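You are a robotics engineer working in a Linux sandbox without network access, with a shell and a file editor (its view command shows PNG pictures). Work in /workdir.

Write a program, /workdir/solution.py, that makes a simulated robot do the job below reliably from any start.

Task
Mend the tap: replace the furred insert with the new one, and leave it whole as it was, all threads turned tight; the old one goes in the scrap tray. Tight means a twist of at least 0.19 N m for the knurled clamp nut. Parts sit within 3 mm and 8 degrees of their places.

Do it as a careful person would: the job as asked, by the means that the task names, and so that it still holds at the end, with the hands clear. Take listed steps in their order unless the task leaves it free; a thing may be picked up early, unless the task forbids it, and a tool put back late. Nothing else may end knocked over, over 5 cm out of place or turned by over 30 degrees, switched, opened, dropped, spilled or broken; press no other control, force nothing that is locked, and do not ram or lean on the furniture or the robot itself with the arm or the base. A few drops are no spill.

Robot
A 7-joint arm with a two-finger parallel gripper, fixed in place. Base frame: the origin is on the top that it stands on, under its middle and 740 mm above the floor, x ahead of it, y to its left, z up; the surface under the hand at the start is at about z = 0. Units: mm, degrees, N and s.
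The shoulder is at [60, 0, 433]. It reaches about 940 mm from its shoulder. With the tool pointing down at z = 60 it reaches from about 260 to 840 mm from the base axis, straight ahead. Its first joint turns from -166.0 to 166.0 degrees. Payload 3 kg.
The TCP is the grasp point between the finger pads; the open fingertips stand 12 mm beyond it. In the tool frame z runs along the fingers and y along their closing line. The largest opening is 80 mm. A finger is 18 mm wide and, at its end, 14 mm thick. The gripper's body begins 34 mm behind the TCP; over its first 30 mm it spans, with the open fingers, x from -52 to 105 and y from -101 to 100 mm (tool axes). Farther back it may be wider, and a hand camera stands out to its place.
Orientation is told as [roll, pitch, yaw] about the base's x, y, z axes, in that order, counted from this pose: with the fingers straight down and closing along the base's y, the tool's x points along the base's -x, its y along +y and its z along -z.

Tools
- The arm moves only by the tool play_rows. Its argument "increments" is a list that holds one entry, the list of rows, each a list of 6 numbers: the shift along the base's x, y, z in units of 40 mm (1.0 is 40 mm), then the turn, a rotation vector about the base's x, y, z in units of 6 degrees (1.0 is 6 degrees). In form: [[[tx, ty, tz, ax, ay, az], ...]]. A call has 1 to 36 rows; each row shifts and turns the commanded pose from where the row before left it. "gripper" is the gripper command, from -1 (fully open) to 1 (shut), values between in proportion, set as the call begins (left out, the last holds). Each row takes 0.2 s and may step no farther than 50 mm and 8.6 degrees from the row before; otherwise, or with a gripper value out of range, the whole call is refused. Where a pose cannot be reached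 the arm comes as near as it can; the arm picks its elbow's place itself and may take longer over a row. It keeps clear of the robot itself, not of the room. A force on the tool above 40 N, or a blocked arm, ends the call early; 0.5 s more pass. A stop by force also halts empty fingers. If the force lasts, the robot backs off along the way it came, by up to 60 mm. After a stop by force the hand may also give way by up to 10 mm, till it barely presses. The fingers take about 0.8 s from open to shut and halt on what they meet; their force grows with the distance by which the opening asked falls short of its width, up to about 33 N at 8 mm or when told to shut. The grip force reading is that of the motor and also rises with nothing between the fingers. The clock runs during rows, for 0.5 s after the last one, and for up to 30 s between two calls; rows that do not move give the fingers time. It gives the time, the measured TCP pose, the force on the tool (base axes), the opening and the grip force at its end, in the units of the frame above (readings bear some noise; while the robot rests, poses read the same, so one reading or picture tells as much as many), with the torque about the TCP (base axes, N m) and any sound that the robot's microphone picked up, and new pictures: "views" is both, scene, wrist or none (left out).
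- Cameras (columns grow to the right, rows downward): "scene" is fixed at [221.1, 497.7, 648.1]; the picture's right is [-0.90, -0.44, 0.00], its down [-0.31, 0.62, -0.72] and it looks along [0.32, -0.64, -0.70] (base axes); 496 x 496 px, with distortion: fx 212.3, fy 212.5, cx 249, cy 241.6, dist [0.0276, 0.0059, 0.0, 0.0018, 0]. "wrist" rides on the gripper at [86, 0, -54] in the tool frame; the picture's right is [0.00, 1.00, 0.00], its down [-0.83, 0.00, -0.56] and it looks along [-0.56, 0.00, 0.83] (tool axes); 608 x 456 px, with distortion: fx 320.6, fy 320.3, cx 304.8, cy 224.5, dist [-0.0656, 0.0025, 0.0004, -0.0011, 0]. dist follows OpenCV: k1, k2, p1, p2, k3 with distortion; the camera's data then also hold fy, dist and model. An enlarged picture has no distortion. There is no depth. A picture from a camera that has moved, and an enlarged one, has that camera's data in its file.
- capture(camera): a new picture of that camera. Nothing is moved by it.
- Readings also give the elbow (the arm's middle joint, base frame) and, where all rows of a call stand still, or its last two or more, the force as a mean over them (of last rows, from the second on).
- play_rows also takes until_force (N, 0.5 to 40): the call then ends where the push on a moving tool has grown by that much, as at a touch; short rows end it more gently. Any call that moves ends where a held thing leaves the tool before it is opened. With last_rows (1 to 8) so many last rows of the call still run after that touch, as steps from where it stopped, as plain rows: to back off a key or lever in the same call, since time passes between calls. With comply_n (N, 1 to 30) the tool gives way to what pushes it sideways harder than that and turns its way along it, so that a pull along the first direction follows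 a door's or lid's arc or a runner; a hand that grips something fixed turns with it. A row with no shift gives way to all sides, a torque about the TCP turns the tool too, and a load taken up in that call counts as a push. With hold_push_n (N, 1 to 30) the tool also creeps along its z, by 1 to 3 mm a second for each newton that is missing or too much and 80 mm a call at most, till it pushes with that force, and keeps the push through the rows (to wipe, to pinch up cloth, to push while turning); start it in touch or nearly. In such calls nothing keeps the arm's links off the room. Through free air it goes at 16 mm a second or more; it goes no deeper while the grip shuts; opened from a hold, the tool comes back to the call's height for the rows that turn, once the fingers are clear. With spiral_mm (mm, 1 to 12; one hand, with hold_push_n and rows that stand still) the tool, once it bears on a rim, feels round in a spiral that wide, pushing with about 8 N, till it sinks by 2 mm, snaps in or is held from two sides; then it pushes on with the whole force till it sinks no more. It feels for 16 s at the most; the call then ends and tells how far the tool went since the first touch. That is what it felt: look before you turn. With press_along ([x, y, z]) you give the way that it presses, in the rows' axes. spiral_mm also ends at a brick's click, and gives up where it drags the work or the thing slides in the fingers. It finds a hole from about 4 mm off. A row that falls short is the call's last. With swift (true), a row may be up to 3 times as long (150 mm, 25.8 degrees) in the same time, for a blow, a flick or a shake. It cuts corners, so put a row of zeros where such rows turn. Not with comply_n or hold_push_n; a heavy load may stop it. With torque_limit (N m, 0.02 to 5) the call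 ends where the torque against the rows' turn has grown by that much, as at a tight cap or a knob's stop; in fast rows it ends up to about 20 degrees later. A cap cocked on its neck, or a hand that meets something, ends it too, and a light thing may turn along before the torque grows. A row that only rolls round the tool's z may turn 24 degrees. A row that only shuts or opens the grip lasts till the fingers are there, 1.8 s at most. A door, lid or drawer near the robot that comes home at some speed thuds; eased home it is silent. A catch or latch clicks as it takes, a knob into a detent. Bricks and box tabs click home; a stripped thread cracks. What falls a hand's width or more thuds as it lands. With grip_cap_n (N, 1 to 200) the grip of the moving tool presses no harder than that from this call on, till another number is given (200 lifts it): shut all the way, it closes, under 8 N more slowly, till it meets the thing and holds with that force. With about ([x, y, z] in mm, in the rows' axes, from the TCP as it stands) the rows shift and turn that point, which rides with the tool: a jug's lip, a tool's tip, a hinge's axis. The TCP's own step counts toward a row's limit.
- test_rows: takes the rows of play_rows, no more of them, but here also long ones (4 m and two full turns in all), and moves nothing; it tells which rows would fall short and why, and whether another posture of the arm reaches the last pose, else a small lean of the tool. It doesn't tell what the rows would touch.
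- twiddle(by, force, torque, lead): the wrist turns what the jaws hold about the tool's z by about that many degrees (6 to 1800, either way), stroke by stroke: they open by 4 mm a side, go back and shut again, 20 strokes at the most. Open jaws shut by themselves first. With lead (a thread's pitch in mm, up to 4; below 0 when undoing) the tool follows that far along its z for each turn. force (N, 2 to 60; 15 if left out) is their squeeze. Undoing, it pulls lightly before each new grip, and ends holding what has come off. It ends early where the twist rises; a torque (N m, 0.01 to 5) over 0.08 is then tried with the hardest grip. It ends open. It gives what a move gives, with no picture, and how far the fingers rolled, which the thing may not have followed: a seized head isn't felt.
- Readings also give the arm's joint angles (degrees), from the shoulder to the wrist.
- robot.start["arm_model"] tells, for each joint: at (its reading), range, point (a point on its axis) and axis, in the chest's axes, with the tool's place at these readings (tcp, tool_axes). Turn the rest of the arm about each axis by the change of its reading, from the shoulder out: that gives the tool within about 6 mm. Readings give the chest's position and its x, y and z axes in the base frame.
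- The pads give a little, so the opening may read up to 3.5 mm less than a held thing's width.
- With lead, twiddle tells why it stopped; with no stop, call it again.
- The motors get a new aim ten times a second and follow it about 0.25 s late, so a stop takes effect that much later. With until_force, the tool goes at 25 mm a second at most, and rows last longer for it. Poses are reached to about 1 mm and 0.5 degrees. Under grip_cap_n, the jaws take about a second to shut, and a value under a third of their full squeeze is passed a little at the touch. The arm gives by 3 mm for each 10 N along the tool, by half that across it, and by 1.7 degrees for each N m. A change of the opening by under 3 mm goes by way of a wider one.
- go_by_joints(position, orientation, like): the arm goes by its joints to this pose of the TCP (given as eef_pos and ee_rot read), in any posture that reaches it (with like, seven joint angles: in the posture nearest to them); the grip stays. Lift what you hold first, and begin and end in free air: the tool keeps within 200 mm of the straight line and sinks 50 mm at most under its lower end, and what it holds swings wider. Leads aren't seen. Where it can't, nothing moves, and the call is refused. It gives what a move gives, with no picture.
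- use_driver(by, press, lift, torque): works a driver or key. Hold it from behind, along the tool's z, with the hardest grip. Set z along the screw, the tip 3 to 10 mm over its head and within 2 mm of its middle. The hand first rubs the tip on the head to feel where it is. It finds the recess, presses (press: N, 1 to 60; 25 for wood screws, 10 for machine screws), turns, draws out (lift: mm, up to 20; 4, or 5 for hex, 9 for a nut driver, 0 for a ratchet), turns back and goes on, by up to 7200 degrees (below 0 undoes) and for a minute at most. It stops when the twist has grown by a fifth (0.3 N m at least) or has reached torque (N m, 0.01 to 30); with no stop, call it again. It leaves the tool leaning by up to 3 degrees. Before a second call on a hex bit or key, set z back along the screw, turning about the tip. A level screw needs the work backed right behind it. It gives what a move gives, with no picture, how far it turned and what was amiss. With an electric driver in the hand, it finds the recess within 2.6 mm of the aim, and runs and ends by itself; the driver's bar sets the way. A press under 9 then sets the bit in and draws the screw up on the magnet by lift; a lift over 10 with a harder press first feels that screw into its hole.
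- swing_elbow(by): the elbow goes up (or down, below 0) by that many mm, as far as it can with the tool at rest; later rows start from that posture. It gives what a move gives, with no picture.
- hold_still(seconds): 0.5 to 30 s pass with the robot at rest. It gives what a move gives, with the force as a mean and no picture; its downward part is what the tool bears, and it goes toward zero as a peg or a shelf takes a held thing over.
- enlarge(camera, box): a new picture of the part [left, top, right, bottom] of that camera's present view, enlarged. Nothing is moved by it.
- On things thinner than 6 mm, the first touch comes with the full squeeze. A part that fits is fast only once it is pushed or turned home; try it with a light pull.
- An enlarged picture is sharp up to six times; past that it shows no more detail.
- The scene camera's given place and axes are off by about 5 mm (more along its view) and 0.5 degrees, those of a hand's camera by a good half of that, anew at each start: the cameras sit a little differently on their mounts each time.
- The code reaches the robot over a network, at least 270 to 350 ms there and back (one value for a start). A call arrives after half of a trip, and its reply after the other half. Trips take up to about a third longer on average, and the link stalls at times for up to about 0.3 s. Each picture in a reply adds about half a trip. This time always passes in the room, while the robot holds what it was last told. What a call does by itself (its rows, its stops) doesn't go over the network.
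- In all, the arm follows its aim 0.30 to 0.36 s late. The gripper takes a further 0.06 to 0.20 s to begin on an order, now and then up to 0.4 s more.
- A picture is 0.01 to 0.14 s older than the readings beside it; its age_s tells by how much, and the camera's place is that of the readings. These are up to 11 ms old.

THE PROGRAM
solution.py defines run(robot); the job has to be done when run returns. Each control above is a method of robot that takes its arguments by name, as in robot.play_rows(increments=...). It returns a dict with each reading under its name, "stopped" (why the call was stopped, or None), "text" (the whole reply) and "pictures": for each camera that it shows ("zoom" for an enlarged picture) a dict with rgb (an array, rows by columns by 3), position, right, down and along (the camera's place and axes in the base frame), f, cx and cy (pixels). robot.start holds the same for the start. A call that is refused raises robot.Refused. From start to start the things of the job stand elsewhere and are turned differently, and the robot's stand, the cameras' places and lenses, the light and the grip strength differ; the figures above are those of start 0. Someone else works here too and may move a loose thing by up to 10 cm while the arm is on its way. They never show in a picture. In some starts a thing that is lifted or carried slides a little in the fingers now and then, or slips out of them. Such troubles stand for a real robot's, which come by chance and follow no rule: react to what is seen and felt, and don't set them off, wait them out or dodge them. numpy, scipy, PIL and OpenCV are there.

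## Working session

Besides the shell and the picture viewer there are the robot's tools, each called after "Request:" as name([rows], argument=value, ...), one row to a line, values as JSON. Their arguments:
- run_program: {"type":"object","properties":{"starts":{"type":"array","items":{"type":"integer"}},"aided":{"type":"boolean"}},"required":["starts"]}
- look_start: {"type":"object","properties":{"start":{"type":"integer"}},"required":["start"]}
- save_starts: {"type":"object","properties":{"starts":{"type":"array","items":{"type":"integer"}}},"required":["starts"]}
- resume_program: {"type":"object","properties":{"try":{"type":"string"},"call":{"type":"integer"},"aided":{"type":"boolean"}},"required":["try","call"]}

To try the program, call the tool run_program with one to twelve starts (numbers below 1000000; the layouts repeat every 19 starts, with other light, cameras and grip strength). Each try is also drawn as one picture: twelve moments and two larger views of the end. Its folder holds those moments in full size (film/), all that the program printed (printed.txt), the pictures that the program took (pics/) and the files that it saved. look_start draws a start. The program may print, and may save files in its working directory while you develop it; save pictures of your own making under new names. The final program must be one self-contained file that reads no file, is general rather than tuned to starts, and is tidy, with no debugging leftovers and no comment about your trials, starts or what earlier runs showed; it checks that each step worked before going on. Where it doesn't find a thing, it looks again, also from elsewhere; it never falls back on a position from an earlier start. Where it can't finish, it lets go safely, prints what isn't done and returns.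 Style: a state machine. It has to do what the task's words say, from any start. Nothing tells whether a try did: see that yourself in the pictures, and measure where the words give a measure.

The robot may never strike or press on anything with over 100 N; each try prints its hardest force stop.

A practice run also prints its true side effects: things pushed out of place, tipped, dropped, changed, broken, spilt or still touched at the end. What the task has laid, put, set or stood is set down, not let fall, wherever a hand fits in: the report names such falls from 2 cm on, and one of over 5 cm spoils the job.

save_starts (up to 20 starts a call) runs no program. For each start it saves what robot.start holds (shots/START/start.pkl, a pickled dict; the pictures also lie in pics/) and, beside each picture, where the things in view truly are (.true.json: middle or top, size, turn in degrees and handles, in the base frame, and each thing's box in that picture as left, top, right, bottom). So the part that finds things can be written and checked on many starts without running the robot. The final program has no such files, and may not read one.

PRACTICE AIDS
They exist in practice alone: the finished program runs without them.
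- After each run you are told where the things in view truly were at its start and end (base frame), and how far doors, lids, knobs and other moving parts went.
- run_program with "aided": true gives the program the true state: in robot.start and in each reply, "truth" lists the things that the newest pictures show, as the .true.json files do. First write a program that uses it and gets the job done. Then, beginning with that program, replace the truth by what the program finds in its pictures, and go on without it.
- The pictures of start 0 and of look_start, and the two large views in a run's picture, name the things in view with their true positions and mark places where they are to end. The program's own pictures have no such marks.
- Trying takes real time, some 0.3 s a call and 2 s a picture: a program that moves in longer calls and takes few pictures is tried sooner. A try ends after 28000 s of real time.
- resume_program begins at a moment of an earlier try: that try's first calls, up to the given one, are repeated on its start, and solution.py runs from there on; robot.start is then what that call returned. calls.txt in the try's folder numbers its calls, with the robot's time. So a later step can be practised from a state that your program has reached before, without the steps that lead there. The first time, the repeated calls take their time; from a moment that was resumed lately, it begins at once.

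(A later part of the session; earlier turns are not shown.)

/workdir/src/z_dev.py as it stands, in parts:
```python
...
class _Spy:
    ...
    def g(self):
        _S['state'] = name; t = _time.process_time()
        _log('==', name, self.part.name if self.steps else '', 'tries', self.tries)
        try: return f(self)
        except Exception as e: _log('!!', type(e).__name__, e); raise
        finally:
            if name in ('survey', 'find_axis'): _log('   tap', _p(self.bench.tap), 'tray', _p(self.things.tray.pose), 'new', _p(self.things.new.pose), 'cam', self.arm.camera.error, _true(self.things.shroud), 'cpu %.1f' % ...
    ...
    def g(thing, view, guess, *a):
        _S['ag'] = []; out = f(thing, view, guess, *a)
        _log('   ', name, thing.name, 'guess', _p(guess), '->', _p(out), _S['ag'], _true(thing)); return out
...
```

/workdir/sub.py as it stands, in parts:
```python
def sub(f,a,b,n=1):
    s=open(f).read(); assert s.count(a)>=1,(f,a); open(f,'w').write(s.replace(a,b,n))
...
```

```bash
cd /workdir; cat src/d_arm.py src/e_bench.py
```

```text
# ---------------------------------------------------------------- the arm

SHOULDER = np.array([60.0, 0.0, 433.0])
DOWN = pose(pitch=180)
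WIDE_OPEN = 80.0
ROW_UNITS = np.repeat([40, 6], 3)   # mm and degrees
LEAST_TWIST, MIDDLE_TWIST, MOST_TWIST = -90.0, 45.0, 180.0


class Setback(Exception):
    """A step did not work; it may be tried again."""


class OutOfReach(Setback):
    """The arm fell short of a pose."""


class Slipped(Setback):
    """The part has left the fingers."""


def bearing(place):
    return math.degrees(math.atan2(place[1] - SHOULDER[1], place[0] - SHOULDER[0]))


def twist_of(tool):
    """The hand's turn against the arm's own direction."""
    return wrap(yaw_of(tool @ DOWN) - bearing(tool[:, 3]) - MIDDLE_TWIST) + MIDDLE_TWIST


def upright(place, twist):
    """The tool's pose with the fingers straight down."""
    return pose(place, bearing(place) + twist) @ DOWN


def shortfall(tool):
    """How far a pose must move out from the base (in, below 0) to be well within reach."""
    out = np.r_[heading(bearing(tool[:, 3])), 0]
    offset = tool[:3, 3] - SHOULDER
    wrist = offset - 207 * tool[:3, 2] - 88 * (out - (out @ tool[:3, 2]) * tool[:3, 2])
    least, most = (math.sqrt(max(r * r - wrist[2] ** 2, 0)) - wrist @ out for r in (218, 703))
    return min(max(0, least, 228 - offset @ out), most)


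def within_reach(tool):
    return pose(shortfall(tool) * heading(bearing(tool[:, 3]))) @ tool


def in_reach(tool):
    return shortfall(tool) == 0 and LEAST_TWIST + 10 <= twist_of(tool) <= MOST_TWIST - 10


def between(start, end, shares):
    """Poses on the straight way from one to another, with the wrist turning within its range."""
    def terms(tool):
        lean = tool @ inv(upright(tool[:3, 3], twist_of(tool)))
        return np.r_[tool[:3, 3], twist_of(tool),
                     Rotation.from_matrix(lean[:3, :3]).as_rotvec(degrees=True)]

    first, last = terms(start), terms(end)
    mixes = (first + share * (last - first) for share in shares)
    return [jogged(upright(x[:3], x[3]), np.r_[0, 0, 0, x[4:]]) for x in mixes]


def steps_through(poses):
    """The shifts and turns that lead from the first pose through the others."""
    poses = np.array(poses)
    turns = Rotation.from_matrix(poses[1:, :3, :3] @ poses[:-1, :3, :3].transpose(0, 2, 1))
    return np.hstack([np.diff(poses[:, :3, 3], axis=0), turns.as_rotvec(degrees=True)])


def rows_through(poses):
    return [(steps_through(poses) / ROW_UNITS).tolist()]


def leg(start, end, step=42.0, rate=8.0):
    """Poses to an end, at most step mm and rate degrees apart, with a soft start and stop."""
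    count = max(norm(end[:3, 3] - start[:3, 3]) / step, abs(twist_of(end) - twist_of(start)) / rate)
    ramp = 3 if step > 10 else 1
    while True:
        count = math.ceil(count) + 1
        speeds = np.minimum(np.minimum(np.arange(count) + 1, np.arange(count, 0, -1)), ramp)
        poses = between(start, end, np.cumsum(speeds) / speeds.sum())
        poses = [within_reach(tool) for tool in poses]
        steps = steps_through([within_reach(start)] + poses)
        over = max(norm(steps[:, :3], axis=1).max() / step, norm(steps[:, 3:], axis=1).max() / rate)
        if over <= 1:
            return poses
        count = count * min(over, 1.2) - 0.5


class Arm:
    """Moves the hand, keeps its readings and takes its pictures."""

    def __init__(self, robot):
        self.robot = robot
        self.part = None    # what the fingers hold
        self.held = None    # its pose in the tool's frame
        self.span = None    # the opening with which it was taken
        self.read(robot.start)
        self.aim = self.tool
        self.camera = Camera(robot.start["pictures"]["wrist"], self.tool)

    def read(self, reply):
        roll, pitch, yaw = reply["ee_rot"]
        self.tool = pose(reply["eef_pos"], yaw, pitch, roll) @ DOWN
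        self.opening = reply["grip_width"]
        self.torque = reply["moment"][2]
        self.joints = reply["joint angles"]

    def is_bent(self):
        """Whether the elbow or the wrist has drifted far out of the arm's upright plane."""
        return max(abs(self.joints[2]), abs(self.joints[4])) > 35

    def straighten(self, tool):
        """Goes to an upright pose in the plain posture; needs free air all round."""
        place = tool[:3, 3]
        like = [bearing(place), 0, 0, self.joints[3], 0, 50, -twist_of(tool)]
        self.read(self.robot.go_by_joints(position=place.tolist(), like=like,
                                          orientation=[0, 0, yaw_of(tool @ DOWN)]))
        self.aim = tool

    def reaches(self, tool):
        """Asks the arm whether it can come down to a pose from where it is."""
        ends = [raised(end, max(0, 220 - end[2, 3])) for end in (self.aim, tool)]
        way = [within_reach(step) for step in between(*ends, np.linspace(0, 1, 5))]
        reply = self.robot.test_rows(increments=rows_through([self.aim, *way, raised(tool, -5)]))
        return f"{len(way) + 1} (row" not in reply["text"]

    def first_in_reach(self, options):
        """Of (pose, merit) pairs, the best pose that the arm reaches."""
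        tools = [tool for tool, _ in ranked(options)]
        if not tools:
            raise Setback("no pose for the hand is within reach")
        return next(filter(self.reaches, tools[:8] + tools[8:80:4]), tools[0])

    def follow(self, poses, opening=None, **options):
        """Plays the rows through the poses; tells whether a touch or twist ended them early."""
        if opening is not None:
            options["gripper"] = float(np.clip(1 - opening / 40, -1, 1))
        guarded = options.keys() & {"until_force", "torque_limit", "hold_push_n"}
        stopped = None
        while poses and not stopped:
            batch, poses = poses[:36], poses[36:]
            reply = self.robot.play_rows(increments=rows_through([self.aim] + batch), **options)
            self.read(reply)
            stopped = reply["stopped"] or ""
            miss = steps_through([self.tool, batch[-1]])
            short = "out of reach" in reply["text"] and not stopped and norm(miss) > 4
            if "row's line" in stopped:
                self.aim = raised(batch[-1], self.tool[2, 3] - batch[-1][2, 3])
            elif stopped or short or "hold_push_n" in options:
                self.aim = self.tool
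            else:
                self.aim = batch[-1]
            if self.part:
                self.part.pose = self.tool @ self.held
                if self.opening < self.span - 6:
                    raise Slipped(f"the {self.part.name} slipped from the fingers")
            if short:
                raise OutOfReach("a pose was out of reach")
            if stopped and not guarded:
                raise Setback(stopped)
        return bool(stopped)

    def move(self, *goals, opening=None, wary=False):
        """Goes by way of the goals; when wary, slowly and only until it touches something."""
        goals = [within_reach(goal) for goal in goals]
        poses = [tool for start, end in zip([self.aim] + goals, goals) for tool in leg(start, end)]
        if self.follow(poses, opening, **({"until_force": 8} if wary else {})):
            raise Setback("the hand met something on its way")

    def ease(self, goal, opening=None):
        """Comes slowly to a pose in free air nearby, and learns from what it is missed by."""
        for _ in range(3):
            self.follow(leg(self.aim, goal, 5, 3) + [goal], opening)
            close = norm(self.tool[:3, 3] - goal[:3, 3]) < 1.5
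            self.aim = between(self.aim, self.tool, [0.35 if close else 0.8])[0]
            if close:
                return

    def feel(self, z, force, step=5.0, slow=0.0):
        """Goes straight up or down to a height, the last mm slowly; tells whether it touched."""
        end = raised(self.aim, z - self.aim[2, 3])
        if slow and self.aim[2, 3] > z + slow:
            poses = leg(self.aim, raised(end, slow), step) + leg(raised(end, slow), end, 2)
        else:
            poses = leg(self.aim, end, 2 if slow else step)
        return self.follow(poses, until_force=force)

    def spin(self, twist, rise=0.0, rate=22.0, **options):
        """Turns the hand on the spot."""
        start = upright(self.aim[:3, 3], twist_of(self.aim))
        end = upright(self.aim[:3, 3] + [0, 0, rise], twist)
        return self.follow([start] + leg(start, end, 5, rate), **options)

    def shut_on(self, part):
        """Closes the fingers and makes sure that they hold the part."""
        self.follow([self.aim], opening=0)
        if abs(self.opening - part.width) > 3.5:
            self.follow([self.aim], opening=part.width + 26)
            raise Setback(f"the fingers did not close on the {part.name}")
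        self.part, self.held, self.span = part, inv(self.tool) @ part.pose, self.opening
        self.held[1, 3] = 0

    def let_go(self, gap=24.0):
        self.part = None
        self.follow([self.aim], opening=self.opening + gap)

    def look(self):
        picture = self.robot.capture(camera="wrist")["pictures"]["wrist"]
        return View(self.camera, picture, self.opening)

    def look_at(self, thing, placed, margin):
        """An enlarged view of the room that a thing takes at a pose, with a margin round it."""
        low, high = (f(thing.shape.outline(), 0) for f in (np.min, np.max))
        corners = np.array(np.meshgrid(*zip(low - [margin, margin, 0], high + [margin, margin, 0])))
        to_camera = inv(self.tool @ self.camera.mount) @ placed
        pixels = to_pixels(self.camera.lens, apply(to_camera, corners.reshape(3, -1).T))
        size = np.array(self.camera.lens["rgb"].shape[1::-1])
        pixels = np.clip(pixels, 0, size)
        half = size / 2 * np.clip((np.ptp(pixels, axis=0) / size).max(), 1 / 6, 1)
        if half[0] > 0.45 * size[0]:
            return self.look()
        middle = np.clip((pixels.min(0) + pixels.max(0)) / 2, half, size - half)
        box = [int(x) for x in np.r_[middle - half, middle + half]]
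        picture = self.robot.enlarge(camera="wrist", box=box)["pictures"]["zoom"]
        return View(self.camera, picture, self.opening)

    def look_round(self, take=None):
        """Views to four sides from where the hand stands."""
        twists = np.linspace(LEAST_TWIST, MOST_TWIST, 4)
        views = []
        for twist in twists if twist_of(self.aim) < MIDDLE_TWIST else twists[::-1]:
            self.spin(twist)
            views.append((take or self.look)())
        return views


# ---------------------------------------------------------------- room to move

HAND_BOXES = [((-52, -101, -150), (40, 101, -34)), ((0, -60, -150), (112, 60, -34)),
              ((-60, -60, -290), (60, 60, -150))]
WRIST_BOX = [((-250, -100, 135), (40, 100, 500))]
CLUTTER_HEIGHT = 300.0
STAND_RADIUS, STAND_HEIGHT = 300.0, 110.0   # the robot's own stand
HOVER = 65.0
STOOP = 27.0   # the most that the hand can lean to its camera's side, down at the table


def gap_to(boxes, frame, points):
    """The least distance from boxes in a frame to the points; below 0 if some lie inside."""
    local = apply(inv(frame), points)
    gaps = []
    for low, high in boxes:
        outside = np.maximum(low - local, local - high)
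        gaps.append(norm(np.maximum(outside, 0), axis=1) + np.minimum(outside.max(1), 0))
    return np.min(gaps, initial=200.0)


def clearance(tool, opening, points, part=None, held=None):
    """The least distance from the hand and a held part to the points."""
    half = opening / 2
    fingers = [((-9, -half - 14, -5), (9, half + 14, 12)),
               ((-11, -half - 30, -34), (11, half + 30, -5))]
    points = points[np.abs(points[:, :2] - tool[:2, 3]).max(1) < 200 + 200 * norm(tool[:2, 2])]
    return min(gap_to(HAND_BOXES + fingers, tool, points),
               gap_to(part.shape.boxes(), tool @ held, points) if part else np.inf)


def wrist_clearance(place, points):
    return gap_to(WRIST_BOX, pose(place, bearing(place)), points)


class Bench:
    """What stands on the table, and the ways and poses that keep clear of it."""

    CELL, HALF = 5.0, 520.0

    def __init__(self, things):
        self.things = things
        self.tap = None
        self.clutter = np.zeros((0, 3))
        self.tried = []   # places that were chosen for parking

    def map_clutter(self, views):
        """Takes whatever is neither bare table nor a known thing to be a tall obstacle."""
        axis = np.arange(-self.HALF, self.HALF + 1, self.CELL)
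        self.grid = np.dstack(np.meshgrid(axis, axis, 0)) + self.tap[:3, 3]
        blocked = cluttered(views, self.grid)
        for placed, low, high in ((self.tap, (-90, -75), (165, 75)),
                                  (self.things.tray.pose, (-80, -70), (80, 70)),
                                  (self.things.new.pose, (-32, -32), (32, 32))):
            local = apply(inv(placed), self.grid)[..., :2]
            blocked &= ~((local > low) & (local < high)).all(2)
        blocked = ndimage.binary_opening(blocked, iterations=2)
        blocked |= ndimage.binary_fill_holes(ndimage.binary_closing(blocked, iterations=4))
        self.room = ndimage.distance_transform_edt(~blocked) * self.CELL
        rim = self.grid[blocked & ~ndimage.binary_erosion(blocked, border_value=1)][::2]
        walls = np.vstack([rim + [0, 0, z] for z in np.arange(CLUTTER_HEIGHT, 0, -29)])
        by_stand = norm(walls[:, :2], axis=1) < STAND_RADIUS
        self.clutter = walls[~by_stand | (walls[:, 2] < STAND_HEIGHT)]

    def room_at(self, place):
        """How far a place on the table is from the clutter."""
        cell = (place[1::-1] - self.grid[0, 0, 1::-1]) / self.CELL
        return ndimage.map_coordinates(self.room, cell[:, None], order=0)[0]

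    def is_open(self, thing, placed):
        """Whether a thing could be at a pose: on the tap, or on the table where nothing else is."""
        middle = np.r_[thing.middle(placed)[:2], 25]
        gaps = [gap_to(PLATE.boxes(), self.tap, [middle])]
        gaps += [gap_to(other.shape.boxes(), other.pose, [middle])
                 for other in self.things.all if other is not thing]
        return placed[2, 3] > 80 or (min(gaps) > 8 and self.room_at(middle) > 5
                                     and norm(middle) < 880)

    def solids(self, without=None):
        """Points all over the tap and the loose things."""
        points = [apply(thing.pose, thing.shape.outline()) for thing in self.things.all
                  if thing.pose is not None and thing is not without]
        if self.tap is not None:
            points.append(apply(self.tap, BODY.outline()))
        return np.vstack(points + [np.zeros((0, 3))])

    def on_tap(self, part):
        return apart(part.pose, self.tap) < 25 and part.pose[2, 3] > 80

    def is_seated(self, part):
        return self.on_tap(part) and part.pose[2, 3] < part.seat + 4

    def in_tray(self, part):
        x, y, z = apply(inv(self.things.tray.pose), part.middle(part.pose))
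        return abs(x) < 50 and abs(y) < 40 and z < 26

    def route(self, arm, goal, opening):
        """The corners of the lowest way up, across and down that keeps clear of everything."""
        solids = self.solids(arm.part)

        def gaps(poses, points):
            return [clearance(tool, opening, points, arm.part, arm.held) for tool in poses]

        lowest = max(arm.aim[2, 3], goal[2, 3])
        for z in np.arange(lowest, max(lowest + 1, CLUTTER_HEIGHT + 130), 12):
            ends = [within_reach(raised(tool, z - tool[2, 3])) for tool in (arm.aim, goal)]
            across = [within_reach(tool) for tool in between(*ends, np.linspace(0, 1, 20))]
            beside = np.minimum(gaps(across, self.clutter),
                                [wrist_clearance(tool[:3, 3], self.clutter) for tool in across])
            if (min(gaps(across, solids)) > 14
                    and min(beside) > min(14, beside[0] - 5, beside[-1] - 5)):
                break
        return [end for end, tool in zip(ends, (arm.aim, goal)) if z > tool[2, 3] + 1] + [goal]

    def leeway(self, tool, opening, solids, enough):
        """How well the hand keeps clear; the clutter counts less, as it is mapped too large."""
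        return (min(clearance(tool, opening, solids), enough)
                + 0.5 * min(clearance(tool, opening, self.clutter) - enough, 0))

    def upright_grips(self, part, leans):
        """(merit, pose) pairs for taking a standing part from above."""
        stand, turns = part.pose, range(0, 360, 15)
        if self.is_seated(part):
            stand = pose((*part.pose[:2, 3], part.seat), yaw_of(part.pose))
        if part.shape is LEVER:
            turns = [min((0, 180), key=lambda turn: abs(
                twist_of(self.tap @ pose(yaw=turn) @ DOWN) - MIDDLE_TWIST))]
        for lean, turn in product(leans, turns):
            grip = pose((0, 0, part.grip), turn, lean) @ DOWN
            stranded = part.keeps_turn and not in_reach(part.fitted(self.tap) @ grip)
            yield -0.1 * abs(lean) - 8 * stranded, stand @ grip

    @staticmethod
    def fallen_grips(part):
        """(merit, pose) pairs for taking a fallen part: stooping toward its top, or upright."""
        x, y, z = part.pose[:3, 2]
        if z < -0.7:
            waist, grips = part.crown - part.waist - 5, product(range(0, 360, 15), [STOOP])
        else:
            top = math.degrees(math.atan2(y, x))
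            waist, grips = part.waist, [(top + 180, STOOP), (top + 180, 0), (top, 0)]
        for turn, lean in grips:
            tool = pose(apply(part.pose, (0, 0, waist)), turn) @ DOWN @ pose(pitch=-lean)
            yield bool(lean) * (15 if twist_of(tool) < 125 else -35), tool @ pose((0, 0, -7))

    def grasp(self, part, arm):
        """The pose in which to take a part; the hand leans only where it is short of room."""
        solids = np.zeros((0, 3)) if self.on_tap(part) else self.solids(part)
        opening = part.width + 26
        for leans, least in (((0,), 8), ((0, -15, 15, -22, 22, -28, 28), -6)):
            grips = self.upright_grips(part, leans) if part.stands else self.fallen_grips(part)
            tool = arm.first_in_reach(
                (tool, merit + self.leeway(tool, opening, solids, 25) - 500 * (not in_reach(tool))
                 - 0.04 * abs(twist_of(tool) - MIDDLE_TWIST)
                 - 0.02 * abs(twist_of(tool) - twist_of(arm.aim))) for merit, tool in grips)
            if clearance(tool, opening, solids) >= least:
                return tool
        raise Setback(f"the hand has no room at the {part.name}")

    @staticmethod
    def fitting(part, held, target, twist):
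        """The tool's pose that puts a held part at a pose in the tap, nearest to a twist."""
        options = []
        for turn in range(0, 360, max(part.period, 180) if part.period else 5):
            tool = target @ pose(yaw=turn) @ inv(held)
            cost = abs(wrap(turn)) if part.keeps_turn else abs(twist_of(tool) - twist)
            options.append((cost + 500 * (not in_reach(tool)), tool))
        return min(options, key=lambda option: option[0])[1]

    def parking(self, part, arm):
        """The tool's pose that puts the held part on free table, out of later steps' way."""
        for _ in range(8):
            tool = self.free_stand(part, arm)
            self.tried.append(part.middle(tool @ arm.held)[:2])
            if arm.reaches(tool):
                return tool
        raise Setback(f"no free place for the {part.name} is within reach")

    @staticmethod
    def laying(part, arm):
        """The hand's lean for putting the held part down, and the twists to try with it.

        The hand cannot lean far enough to stand a fallen part quite upright, so the part is let go
        on the edge of its foot and rocks the rest of the way. One that was taken upright across
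        its side is laid with its top toward the base, and one that stood on its head on its side.
        """
        x, _, z = (arm.held @ inv(part.rest))[:3, 2]
        slant = math.degrees(math.atan2(x, -z))
        if 75 < abs(slant) < 120:
            return slant - math.copysign(90, slant), (0, 30, -30) if slant > 0 else (150, 120)
        sway = 0.55 * math.degrees(math.atan2(2 * part.radius, part.height))
        lean = slant - 102 if slant > 90 else min(slant, 90 - STOOP - sway)
        if lean > 12:
            return lean, (140, 160, 115)
        return lean, sorted(range(-30, 121, 30), key=lambda twist: abs(twist - twist_of(arm.aim)))

    def free_stand(self, part, arm):
        lean, twists = self.laying(part, arm)
        lying = DOWN @ pose(pitch=lean) @ arm.held
        offset = np.r_[part.middle(lying)[:2], apply(lying, part.shape.outline())[:, 2].min()]
        hand = pose(-offset) @ DOWN @ pose(pitch=lean)
        obstacles = np.vstack([self.solids(part), self.clutter])
        places = self.grid[::3, ::3][self.room[::3, ::3] > 60]
        spread = norm(places[:, :2], axis=1)
        places = places[(370 < spread) & (spread < 740)]
        way = norm(places - self.tap[:3, 3], axis=1)
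        places, way = places[way.argsort()], np.sort(way)
        for farthest, margin in ((260, 26), (300, 18), (340, 12)):
            free = (125 < way) & (way < farthest)
            for spot in self.tried:
                free &= norm(places[:, :2] - spot, axis=1) > 35
            for other in self.things.all:
                if other is not part and not self.on_tap(other):
                    least = other.radius + part.radius + 2 * margin
                    if other in (self.things.new, self.things.tray) and part.height > 40:
                        least = max(least, 120 + part.radius + margin)
                    free &= norm(places[:, :2] - other.pose[:2, 3], axis=1) > least
            for place in places[free]:
                if wrist_clearance(place, self.clutter) < margin:
                    continue
                for tool in (pose(place, bearing(place) + twist) @ hand for twist in twists):
                    if (norm(apply(tool, (0, 0, -200))[:2]) > 335 and
                            clearance(tool, arm.opening + 26, obstacles, part, arm.held) > margin):
                        return tool
        raise Setback(f"there is no free place for the {part.name}")

    def scrapping(self, part, arm):
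        """The tool's pose that stands the held part in the tray, as near its middle as it can."""
        solids, tray = self.solids(part), self.things.tray.pose
        lean_axis = np.r_[heading(bearing(tray[:, 3]) - 90), 0]
        stands = []
        for lean in (0, 8, 16, 24) if norm(tray[:2, 3]) > 600 else (0,):
            lift = TRAY_FLOOR + part.radius * math.sin(math.radians(lean))
            for x, y in np.mgrid[-32:33:8, -24:25:8].reshape(2, -1).T:
                stand = nudge(np.r_[apply(tray, (x, y, lift)), lean * lean_axis])
                if shortfall(stand @ inv(arm.held)) == 0:
                    stands.append((0.15 * math.hypot(x, y) + 0.3 * lean, stand))
        options = []
        for cost, stand in sorted(stands, key=lambda option: option[0])[:42:2]:
            tools = [stand @ pose(yaw=turn) @ inv(arm.held) for turn in range(0, 360, 15)]
            options += [(tool, self.leeway(tool, part.width + 12, solids, 15) - cost
                         - 0.02 * abs(twist_of(tool) - MIDDLE_TWIST))
                        for tool in tools if in_reach(tool)]
        return arm.first_in_reach(options)
```

```bash
cd /workdir; cat src/f_job.py
```

```text
# ---------------------------------------------------------------- the job

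STROKE = (-70.0, 170.0)   # the hand's twist at the two ends of a stroke on the nut
TIGHT, FIRM = 0.21, 0.29   # N m: enough for the nut, and the most that is asked of it
FIT_TURNS = (0, 0, 4, -4, 8, -8)
MOST_TRIES = 12


class Job:
    """A state machine: each state is a method that gives the next one, or None at the end.

    Each step takes one part (look, grasp, lift), delivers it (park, scrap or fit) and checks it.
    """

    def __init__(self, robot):
        self.refusal = robot.Refused
        self.arm = Arm(robot)
        self.things = things = Things()
        self.bench = Bench(things)
        self.steps = ([(part, self.park) for part in things.stack] + [(things.old, self.scrap)]
                      + [(part, self.fit) for part in [things.new] + things.stack[::-1]])
        self.home = self.arm.tool[:2, 3]
        self.views = []
        self.guide = None        # where the thing stands that the next part must slip over
        self.nut_is_on = True
        self.tries = self.misfits = 0

    @property
    def part(self):
        return self.steps[0][0]

    @property
    def deliver(self):
        return self.steps[0][1]

    def run(self):
        state = self.survey
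        while state:
            try:
                state = state()
            except (Setback, self.refusal) as trouble:
                print(f"Setback: {trouble}")
                self.tries += 1
                if state in (self.give_up, self.finish):
                    return
                if self.tries >= MOST_TRIES:
                    state = self.give_up
                else:
                    state = self.after_slip if isinstance(trouble, Slipped) else self.back_off

    # ------------------------------------------------------------ moves that states share

    def travel(self, goal, opening=None):
        width = self.arm.opening if opening is None else opening
        self.arm.move(*self.bench.route(self.arm, goal, width), opening=opening)

    def limber(self):
        """Straightens the arm, high over the tap, if its posture has drifted."""
        if self.arm.is_bent():
            high = upright(apply(self.bench.tap, (0, 0, 390)), MIDDLE_TWIST)
            with suppress(OutOfReach):
                self.travel(high)
            if self.arm.tool[2, 3] > 150:
                self.arm.straighten(high)

    def confirm(self, part):
        """Looks closely whether a part stands where it is thought to, and notes its pose."""
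        self.travel(raised(self.bench.grasp(part, self.arm), HOVER), WIDE_OPEN)
        found = locate(part, self.arm.look_at(part, part.pose, 14), part.pose, 14)
        if found is not None:
            part.pose = found
        return found is not None

    def sightings(self, thing):
        """Poses that a thing may have, as seen from above its last place and round the tap."""
        tap = self.bench.tap[:2, 3]
        away = thing.pose[:2, 3] - tap
        vantages = [tap + away * min(1, 280 / (norm(away) + 1))]
        vantages += [tap + 140 * heading(turn) for turn in (0, 120, 240)]
        seen = []
        for vantage in vantages:
            self.travel(upright((*vantage, 350), twist_of(self.arm.aim)))
            guesses = [pose(vantage) @ rest for rest in thing.rests(1)]
            places = candidates(thing, self.arm.look_round(), guesses, 330,
                                partial(self.bench.is_open, thing))
            fresh = (place for place in places
                     if all(norm(thing.middle(place) - middle) > 22 for middle in seen))
            for place in islice(fresh, 2):
                seen.append(thing.middle(place))
                yield place

    def inspect(self, part, sighting):
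        """Looks at a spot from four sides; gives the part's pose if it is there in any way."""
        arm, bench = self.arm, self.bench
        middle = part.middle(sighting)
        if sighting[2, 3] > 80:
            z, likeness = 290, 0.5
            guesses = [raised(bench.tap, foot) for foot in np.arange(part.seat, part.mouth + 4, 6)]
        else:
            z, likeness = 230 if bench.room_at(middle) > 140 else 320, 0.42
            guesses = [pose(middle[:2]) @ rest for rest in part.rests(4)]
        self.travel(upright((*middle[:2], z), twist_of(arm.aim)), WIDE_OPEN)
        frame = pose(middle - (0, 0, part.height / 2), yaw_of(sighting))
        views = arm.look_round(lambda: arm.look_at(part, frame, 40))
        return identify(part, views, guesses, partial(bench.is_open, part), likeness)

    def set_down(self, tool):
        """Lowers the held part until the surface bears it, and lets go."""
        arm, part, z = self.arm, self.part, tool[2, 3]
        if not arm.feel(z - 10, 4, slow=18) or abs(arm.tool[2, 3] - z) > 15:
            raise Setback(f"the {part.name} did not come to rest where it should")
        arm.let_go(12 if part is self.things.old else 24)

    def grip_nut(self, twist):
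        """Winds the open hand back round the nut and grips it."""
        arm, nut = self.arm, self.things.nut
        nut.pose = raised(self.bench.tap, nut.seat)
        arm.spin(twist)
        arm.ease(upright(apply(nut.pose, (0, 0, nut.grip + 0.7)), twist))
        arm.shut_on(nut)

    def nip_up(self):
        """Turns the nut on by small steps; gives the twist that it bears in the last of them."""
        torques = []
        while len(torques) < 3 or (len(torques) < 8 and np.mean(torques[-3:]) < FIRM):
            self.arm.spin(twist_of(self.arm.aim) - 2.5)
            torques.append(self.arm.torque)
        return np.mean(torques[-3:])

    # ------------------------------------------------------------ states

    def survey(self):
        """Finds the tap, the tray, the new insert and the free table."""
        arm, things, bench = self.arm, self.things, self.bench
        vantage = self.home + 130 * heading(100 * self.tries) * bool(self.tries)
        arm.move(raised(arm.aim, 450 - arm.aim[2, 3]), upright((*vantage, 450), twist_of(arm.aim)),
                 wary=bool(self.tries))
        self.views += arm.look_round()
        for rank, (guess, _) in enumerate(find_taps(self.views, vantage, 560)):
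            above = upright((*guess[:2, 3], 430), twist_of(arm.aim))
            if shortfall(above) == 0:
                arm.move(above, wary=bool(rank or self.tries))
                views = arm.look_round()
                tap, agreement = fit_tap(self.views + views, reconcile(views, guess[:2, 3]))
                if agreement > 0.44:
                    break
        else:
            raise Setback("the tap was not found")
        self.views += views
        arm.move(upright((*tap[:2, 3], 260), twist_of(arm.aim)))
        near = arm.look_round()
        tap, _ = fit_tap(self.views + near, tap)
        arm.camera.table_colour = np.median(colours_on(views + near, tap, 160, 0), 0)
        for thing in (things.tray, things.new):
            places = candidates(thing, self.views + near, [pose(tap[:2, 3])], 480)
            if not places:
                raise Setback(f"the {thing.name} was not found")
            thing.pose = places[0]
        for part in things.stack + [things.old]:
            part.pose = part.fitted(tap)
        bench.tap = tap
        bench.map_clutter(self.views)
        self.tries = 0
        return self.look

    def look(self):
        """Makes sure of the place of the step's part."""
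        self.limber()
        if self.part is self.things.nut and self.nut_is_on:
            return self.find_axis
        return self.grasp if self.part.stands and self.confirm(self.part) else self.search

    def search(self):
        """Looks for a part that has been moved or has fallen: on the tap, then on the table."""
        part, tap = self.part, self.bench.tap
        likely = [part.fitted(tap)] if apart(part.pose, tap) < 100 else []
        for sighting in chain(likely, self.sightings(part)):
            found = self.inspect(part, sighting)
            if found is not None:
                part.pose = found
                return self.grasp
        self.tries += 4
        raise Setback(f"the {part.name} was not found")

    def grasp(self):
        """Takes the part, unless it has come to its place by itself."""
        arm, part, bench = self.arm, self.part, self.bench
        if (part is self.things.collar and bench.is_seated(part)
                or part is self.things.old and bench.in_tray(part)):
            return self.advance
        tool = bench.grasp(part, arm)
        self.travel(raised(tool, 42), part.width + 26)
        arm.ease(raised(tool, 27))
        arm.feel(tool[2, 3], 10, step=4)
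        if abs(arm.tool[2, 3] - tool[2, 3]) > 3:
            raise Setback(f"the hand met something on its way to the {part.name}")
        arm.shut_on(part)
        return self.lift

    def find_axis(self):
        """Measures the tap's axis and the camera's error closely, on the nut."""
        arm, nut = self.arm, self.things.nut
        self.travel(upright(apply(self.bench.tap, (0, 0, 215)), twist_of(arm.aim)), WIDE_OPEN)
        nut.pose = nut.fitted(self.bench.tap)
        views = arm.look_round(lambda: arm.look_at(nut, nut.pose, 8))
        arm.camera.doubt(arm.camera.error)
        placed, agreement = refine(NUT + BOSS.raised(21).bare(), views, nut.pose,
                                   [2, 2, 0, 0, 0, 0], (3, 2, 1.2, 0.8, 0.6), calibrate=True)
        if agreement > nut.likeness:
            self.bench.tap = moved_to(self.bench.tap, placed[:2, 3])
        elif not self.tries:
            raise Setback("the clamp nut was not seen on the tap")
        arm.ease(upright(apply(self.bench.tap, (0, 0, 180)), twist_of(arm.aim)), nut.width + 18)
        if arm.feel(nut.seat + nut.grip + 2, 10):
            raise Setback("the hand met something on its way to the clamp nut")
        return self.tighten if self.deliver == self.fit else self.unscrew

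    def unscrew(self):
        """Turns the nut stroke by stroke until a light pull finds it free."""
        arm = self.arm
        for stroke in range(9):
            self.grip_nut(STROKE[0])
            arm.spin(STROKE[1], rise=1.2)
            if (stroke >= 4 or self.tries) and not arm.feel(arm.aim[2, 3] + 12, 10, step=2):
                self.nut_is_on = False
                return self.lift
            arm.let_go(15)
        raise Setback("the clamp nut did not come off")

    def lift(self):
        """Draws the held part out of the tap, or raises it off the table."""
        arm, part = self.arm, self.part
        rise = 25
        if self.bench.on_tap(part):
            rise = part.mouth + 10 - part.pose[2, 3]
        if arm.feel(arm.aim[2, 3] + rise, 15):
            self.nut_is_on |= part is self.things.nut and self.bench.on_tap(part)
            raise Setback(f"the {part.name} is caught")
        return self.carry

    def carry(self):
        return self.deliver if tilt_of(self.arm.held @ DOWN) < 10 else self.regrasp

    def park(self):
        part = self.part
        tool = self.bench.parking(part, self.arm)
        self.travel(raised(tool, 70))
        self.set_down(tool)
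        if part.stands:
            part.pose = pose(part.pose[:2, 3], yaw_of(part.pose)) @ part.rest
        return self.check

    def regrasp(self):
        """Puts a part that is held aslant on free table, to take it again in a better way."""
        self.arm.move(raised(self.arm.aim, max(0, 230 - self.arm.aim[2, 3])))
        self.park()
        self.arm.move(raised(self.arm.aim, 200))
        self.tries += 1
        return self.look if self.tries < MOST_TRIES else self.give_up

    def scrap(self):
        """Makes sure of the tray's place and stands the furred insert in it."""
        arm, tray = self.arm, self.things.tray
        for guess in chain([tray.pose], self.sightings(tray)):
            tray.pose = guess
            self.travel(raised(self.bench.scrapping(self.part, arm), HOVER))
            found = locate(tray, arm.look(), guess, 20)
            if found is not None:
                break
        else:
            raise Setback("the scrap tray was not found")
        tray.pose = found
        tool = self.bench.scrapping(self.part, arm)
        self.travel(raised(tool, 45))
        arm.ease(raised(tool, 32))
        self.set_down(tool)
        self.part.pose = pose((*self.part.pose[:2, 3], TRAY_FLOOR), yaw_of(self.part.pose))
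        return self.check

    def fit(self):
        """Sees how the part sits in the fingers, lines it up and pushes it home."""
        arm, part, bench = self.arm, self.part, self.bench
        attempt, crosswise = divmod(self.misfits, 2 if part.period == 90 else 1)
        turn = FIT_TURNS[attempt % len(FIT_TURNS)] * bool(part.period) + 90 * crosswise
        place = bench.tap[:2, 3] if self.guide is None or attempt % 2 else self.guide
        target = pose((*place, part.seat), yaw_of(bench.tap) + turn)
        twist = (twist_of(arm.aim) + MIDDLE_TWIST) / 2
        twist = STROKE[1] if part is self.things.nut else twist
        lead = part.mouth - part.seat
        self.travel(raised(bench.fitting(part, arm.held, target, twist), lead + 16))
        seen = locate_held(part, arm.look_at(part, part.pose, 6), part.pose)
        if seen is not None:
            arm.held = inv(arm.tool) @ seen
        if tilt_of(arm.held @ DOWN) > 10:
            return self.regrasp
        tool = bench.fitting(part, arm.held, target, twist)
        arm.ease(raised(tool, lead + 4))
        if not self.push_home(tool[2, 3]):
            self.misfits += 1
            raise Setback(f"the {part.name} did not go home")
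        if apart(arm.tool, tool) > 1.2:
            arm.follow([moved_to(arm.aim, tool[:2, 3])] * 2)
        part.pose = pose((*place, part.seat), yaw_of(part.pose)) @ part.sag
        if part is self.things.nut:
            return self.tighten
        arm.let_go()
        return self.check

    def push_home(self, z):
        """Pushes lightly, then a little harder, then feeling round; tells whether it is home."""
        arm = self.arm
        for force, spiral in ((5, False), (10, False), (5, True)):
            if spiral:
                arm.follow([arm.aim] * 10, hold_push_n=6, spiral_mm=3)
            touched = arm.feel(z - 7, force, step=3)
            if touched and abs(arm.tool[2, 3] - z) < 2.5:
                return True
        return False

    def tighten(self):
        """Turns the nut on stroke by stroke until the wrist feels it tight."""
        arm, nut = self.arm, self.things.nut
        self.nut_is_on = True
        fast_strokes = 3 if arm.part is nut else 0
        for stroke in range(9):
            if arm.part is None:
                self.grip_nut(STROKE[1])
            rate = 22 if stroke < fast_strokes else 10
            stopped = arm.spin(STROKE[0], rise=-1.2, rate=rate, torque_limit=0.17)
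            if (stopped or arm.torque > 0.15) and self.nip_up() >= TIGHT:
                arm.let_go()
                nut.pose = nut.fitted(self.bench.tap)
                return self.check
            arm.let_go(15)
        raise Setback("the clamp nut did not get tight")

    def check(self):
        """Backs away and makes sure that the part stays where it belongs."""
        arm, part, things = self.arm, self.part, self.things
        arm.move(raised(arm.aim, HOVER))
        found = locate(part, arm.look_at(part, part.pose, 10), part.pose, 10)
        if found is None:
            raise Setback(f"the {part.name} is not seen where it was put")
        part.pose = found
        if self.deliver == self.fit:
            askew = abs(wrap(yaw_of(found) - yaw_of(self.bench.tap))) * (part is things.lever)
            if apart(found, self.bench.tap) > 2.5 or askew > 3:
                raise Setback(f"the {part.name} sits askew")
            self.guide = found[:2, 3] if part is things.new else None
            if part in (things.shroud, things.ring):
                view = arm.look_at(things.cartridge, things.cartridge.pose, 4)
                stem, _ = refine(STEM, [view], things.cartridge.pose, [1.5, 1.5, 0, 0, 0, 3])
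                self.guide = stem[:2, 3]
        return self.advance

    def advance(self):
        self.steps.pop(0)
        self.tries = self.misfits = 0
        return self.look if self.steps else self.finish

    def back_off(self):
        """After a setback: comes clear and takes the step up again."""
        arm = self.arm
        if self.bench.tap is None:
            return self.survey
        if arm.part is self.things.nut and self.nut_is_on:
            arm.let_go()
        with suppress(OutOfReach):
            if arm.part:
                self.lift()
            else:
                arm.feel(arm.aim[2, 3] + 50, 15)
        self.limber()
        return self.carry if arm.part else self.look

    def after_slip(self):
        """Lowers whatever the fingers still pinch, opens them and looks for the part.

        The cartridge may have lost its loose pressure ring, which then gets a step of its own.
        """
        arm, part, things = self.arm, self.part, self.things
        if part is things.cartridge and things.collar.pose is None:
            part.shape = CORE + COLLAR.raised(23.4).bare()
            things.collar.pose = things.collar.fitted(self.bench.tap)
            self.steps.insert(self.steps.index((things.nut, self.fit)), (things.collar, self.fit))
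        arm.part = None
        arm.follow([arm.aim] * 3)
        if arm.opening > 3:
            arm.feel(max(arm.aim[2, 3] - 150, 14), 4, step=3)
        arm.follow([arm.aim], opening=arm.span + 26)
        arm.feel(arm.aim[2, 3] + 50, 15)
        self.limber()
        return self.search

    def finish(self):
        self.arm.move(raised(self.arm.aim, 340 - self.arm.aim[2, 3]))

    def give_up(self):
        """Tells what is not done, stands down what is held and comes clear."""
        verbs = {self.park: "take off", self.scrap: "scrap", self.fit: "fit"}
        print("Not done:", "; ".join(f"{verbs[how]} the {part.name}" for part, how in self.steps))
        if self.arm.part:
            try:
                self.lift()
                self.park()
            except Setback:
                self.arm.feel(10, 5, step=3)
                self.arm.let_go()
        return self.finish


def run(robot):
    Job(robot).run()
```

```bash
cd /workdir; cat src/z_dev.py; cat hook.py; cat sub.py; cat lg.sh; cat mont.py
```

```text
# ================================================================ development appendix
import json as _json, time as _time, traceback as _tb
from PIL import Image as _Image
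_LOG = open('log.txt', 'w')
def _log(*a): print(*a, file=_LOG, flush=True)
np.set_printoptions(precision=2, suppress=True, linewidth=200)
_S = dict(n=0, calls=0, job=None, state='', truth={}, r=None)
_NAMES = {'lever':'tap lever','heat stop ring':'heat stop ring','shroud':'tap shroud','clamp nut':'knurled clamp nut','cartridge':'tap cartridge','furred insert':'furred insert','new insert':'new insert','scrap tray':'scrap tray','pressure ring':'pressure ring'}
def _p(m): return 'None' if m is None else '(%.1f %.1f %.1f y%.1f t%.1f)' % (*m[:3, 3], yaw_of(m), tilt_of(m))
def _true(th):
    t = _S['truth'].get(_NAMES[th.name])
    return '' if not t else 'TRUE %s y%s t%s' % (t.get('centre', t.get('top')), t['yaw'], t.get('tilt'))
_T0 = _time.time()
def _count():
    _S['calls'] += 1
    if _S['calls'] > 1500 or _time.time() - _T0 > 4000: raise RuntimeError('dev cap')
class _Spy:
    def __init__(s, robot): s.robot = robot; s.start = robot.start; s.Refused = robot.Refused; _S['r'] = robot.start
    def _note(s, r):
        _count()
        _S['truth'].update({t['name']: t for t in (r.get('truth') or [])})
        for k, p in (r.get('pictures') or {}).items():
            job = _S['job']
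            name = '%03d_%s_%s%s' % (_S['n'], _S['state'], job.part.name.split()[-1 if 'insert' not in job.part.name else 0] if job.steps else '', 'z' if k == 'zoom' else ''); _S['n'] += 1
            _Image.fromarray(p['rgb']).save(name + '.png', compress_level=1)
            _json.dump({a: np.array(b).tolist() for a, b in p.items() if a != 'rgb'} | {'eef': _S['r']['eef_pos'], 'rot': _S['r']['ee_rot'], 'truth': _S['truth'], 'w': _S['r']['grip_width'], 'err': job.arm.camera.error.tolist()}, open(name + '.json', 'w'))
            _log(_S['calls'], '   pic', name)
        return r
    def capture(s, **k): return s._note(s.robot.capture(**k))
    def test_rows(s, **k):
        r = s.robot.test_rows(**k); _count()
        if 'every row' not in r['text']: _log(_S['calls'], '   test', r['text'][:170])
        return r
    def go_by_joints(s, **k):
        j = _S['r']['joint angles']
        try: r = s._note(s.robot.go_by_joints(**k))
        except s.Refused as e: _count(); _log(_S['calls'], '   go_by_joints refused', e, j); raise
        _S['r'] = r; _log(_S['calls'], '   go_by_joints', j, '->', r['joint angles'], 't', r['time'], 'e', np.round(np.array(r['eef_pos']) - k['position'], 1), r['stopped'] or '')
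        return r
    def enlarge(s, **k): return s._note(s.robot.enlarge(**k))
    def play_rows(s, **k):
        rows = np.array(k['increments'][0]); goal = _S['job'].arm.aim[:3, 3] + rows[:, :3].sum(0) * 40
        r = s._note(s.robot.play_rows(**k)); _S['r'] = r
        extra = [l[:150] for l in r['text'].split('\n') if not l.startswith(('joints allow', 'mean force', 'stopped in')) and l.split(':')[0] not in ('time','eef_pos','ee_rot','contact_force','moment','grip_width','finger_force','joint angles','elbow','chest position','chest axes')]
        _log(_S['calls'], ' n%d' % len(rows), {a[:7]: round(b, 2) for a, b in k.items() if a != 'increments'} or '', 't', r['time'], 'p', r['eef_pos'], 'e', np.round(np.array(r['eef_pos']) - goal, 1), 'r', r['ee_rot'], 'F', r['contact_force'], 'Mz', r['moment'][2], 'w', r['grip_width'], 'f', r['finger_force'], 'j', ' '.join('%.0f' % j for j in r['joint angles']), 'STOP ' + r['stopped'][:50] if r['stopped'] else '', extra or '')
        return r
def _wrap_state(name):
    f = getattr(Job, name)
    def g(self):
        _S['state'] = name; t = _time.process_time()
        _log('==', name, self.part.name if self.steps else '', 'tries', self.tries)
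        try: return f(self)
        except Exception as e: _log('!!', type(e).__name__, e); raise
        finally:
            if name in ('survey', 'find_axis'): _log('   tap', _p(self.bench.tap), 'tray', _p(self.things.tray.pose), 'new', _p(self.things.new.pose), 'cam', self.arm.camera.error, _true(self.things.shroud), 'cpu %.1f' % (_time.process_time() - t))
    setattr(Job, name, g)
for _n in 'survey look search grasp find_axis unscrew lift park regrasp scrap fit tighten check back_off after_slip finish give_up'.split(): _wrap_state(_n)
_refine = refine
def refine(*a, **k):
    out = _refine(*a, **k); _S.setdefault('ag', []).append(round(float(out[1]), 2)); return out
def _wrap_fn(name):
    f = globals()[name]
    def g(thing, view, guess, *a):
        _S['ag'] = []; out = f(thing, view, guess, *a)
        _log('   ', name, thing.name, 'guess', _p(guess), '->', _p(out), _S['ag'], _true(thing)); return out
    globals()[name] = g
_wrap_fn('locate'); _wrap_fn('locate_held')
_identify = identify
def identify(part, views, guesses, *a):
    _S['ag'] = []; out = _identify(part, views, guesses, *a)
    _log('    identify', part.name, 'guess', _p(guesses[0]), '->', _p(out), sorted(_S['ag'])[::-1][:6], _true(part)); return out
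_grasp = Bench.grasp
def _g(self, part, now):
    tool = _grasp(self, part, now); _log('    grasp pose', _p(tool @ DOWN), 'twist %.0f room %.0f' % (twist_of(tool), clearance(tool, part.width + 26, self.solids(part)))); return tool
Bench.grasp = _g
def run(robot):
    job = _S['job'] = Job(_Spy(robot))
    try: job.run()
    except Exception: _log(_tb.format_exc()); print(_tb.format_exc()[-600:])
    print('end', _S['r']['time'], 'calls', _S['calls'], 'left', len(job.steps))

import random
_rng = random.Random(0); _done = set()
def _lie(self):
    arm, part = self.arm, self.part
    _S['state'] = 'drop'
    tool = self.bench.parking(part, arm); self.bench.tried.pop()
    self.travel(raised(tool, 200))
    way = heading(bearing(tool[:, 3]) - 90 + _rng.uniform(-70, 70))
    tipped = jogged(arm.aim, np.r_[0, 0, 0, 55 * way, 0])
    with suppress(Setback): arm.move(tipped); arm.move(raised(tipped, -130))
    arm.part = None
    with suppress(Setback): arm.follow([arm.aim] * 2, opening=80)
    arm.move(raised(arm.aim, 150)); arm.move(upright(arm.aim[:3, 3], twist_of(arm.aim)), opening=0)
    arm.part = part; print('DROP lie', part.name)
    raise Slipped('practice')
def _high(self, over):
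    arm, part, bench = self.arm, self.part, self.bench
    _S['state'] = 'drop'
    target = raised(bench.tap, part.mouth + _rng.uniform(5, 25))
    goal = bench.fitting(part, arm.held, target, twist_of(arm.aim))
    off = _rng.uniform(0, 9) if over else _rng.uniform(35, 140)
    self.travel(pose(off * heading(_rng.uniform(0, 360))) @ goal)
    arm.part = None
    arm.follow([arm.aim] * 2, opening=arm.opening + 8)
    arm.move(raised(arm.aim, 30)); arm.follow([arm.aim], opening=0)
    arm.part = part; print('DROP', 'over' if over else 'high', part.name, round(off))
    raise Slipped('practice')
_carry = Job.carry
def _c(self):
    key = (self.part.name, self.deliver.__name__)
    if key in _done or key not in _PLAN: return _carry(self)
    _done.add(key); mode = _PLAN[key]
    return (lambda: _lie(self)) if mode == 'lie' else (lambda: _high(self, mode == 'over'))
Job.carry = _c
_run = run
def run(robot):
    _rng.seed(int(robot.start['pictures']['wrist']['rgb'].sum()))
    _run(robot)
def sub(f,a,b,n=1):
    s=open(f).read(); assert s.count(a)>=1,(f,a); open(f,'w').write(s.replace(a,b,n))
def cut(f,a,b,new):
    s=open(f).read(); i=s.index(a); j=s.index(b,i) if b else len(s); open(f,'w').write(s[:i]+new+s[j:])
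V,A,B,J,G,T,D=['/workdir/src/'+x+'.py' for x in ('c_vision','d_arm','e_bench','f_job','a_geometry','b_things','z_dev')]
#!/bin/bash
# lg.sh run pattern before after
grep -B${3:-5} -A${4:-10} -E "$2" runs/$1/log.txt | sed -E "s/ e \[[^]]*\]//; s/Mz \S+ //; s/: the force on the tool changed by ?//; s/ +/ /g" | cut -c1-${5:-230}
import sys
from PIL import Image, ImageDraw
cols=int(sys.argv[1]); fs=sys.argv[2:]
W,H=608,456
M=Image.new('RGB',(W*cols,H*((len(fs)+cols-1)//cols)))
for i,f in enumerate(fs):
    im=Image.open(f).convert('RGB'); im.thumbnail((W,H)); ImageDraw.Draw(im).text((4,4),f.split('/')[-1],fill=(255,0,0)); M.paste(im,((i%cols)*W,(i//cols)*H))
M.save('pics/m.png')
```

```bash
cd /workdir; python3 - <<'E'
from sub import *
sub(D,"    setattr(Job, name, g)","    g.__name__ = name\n    setattr(Job, name, g)")
E
ls runs | tail -20; ./lg.sh 034_start2 "passed its limit" 6 4 260 | head -40
```

```text
032_start3
032_start8
033_start69
033_start70
033_start71
033_start72
033_start73
033_start74
033_start75
033_start76
033_start77
033_start78
033_start79
033_start87
034_start0
034_start12
034_start13
034_start16
034_start2
034_start3
```

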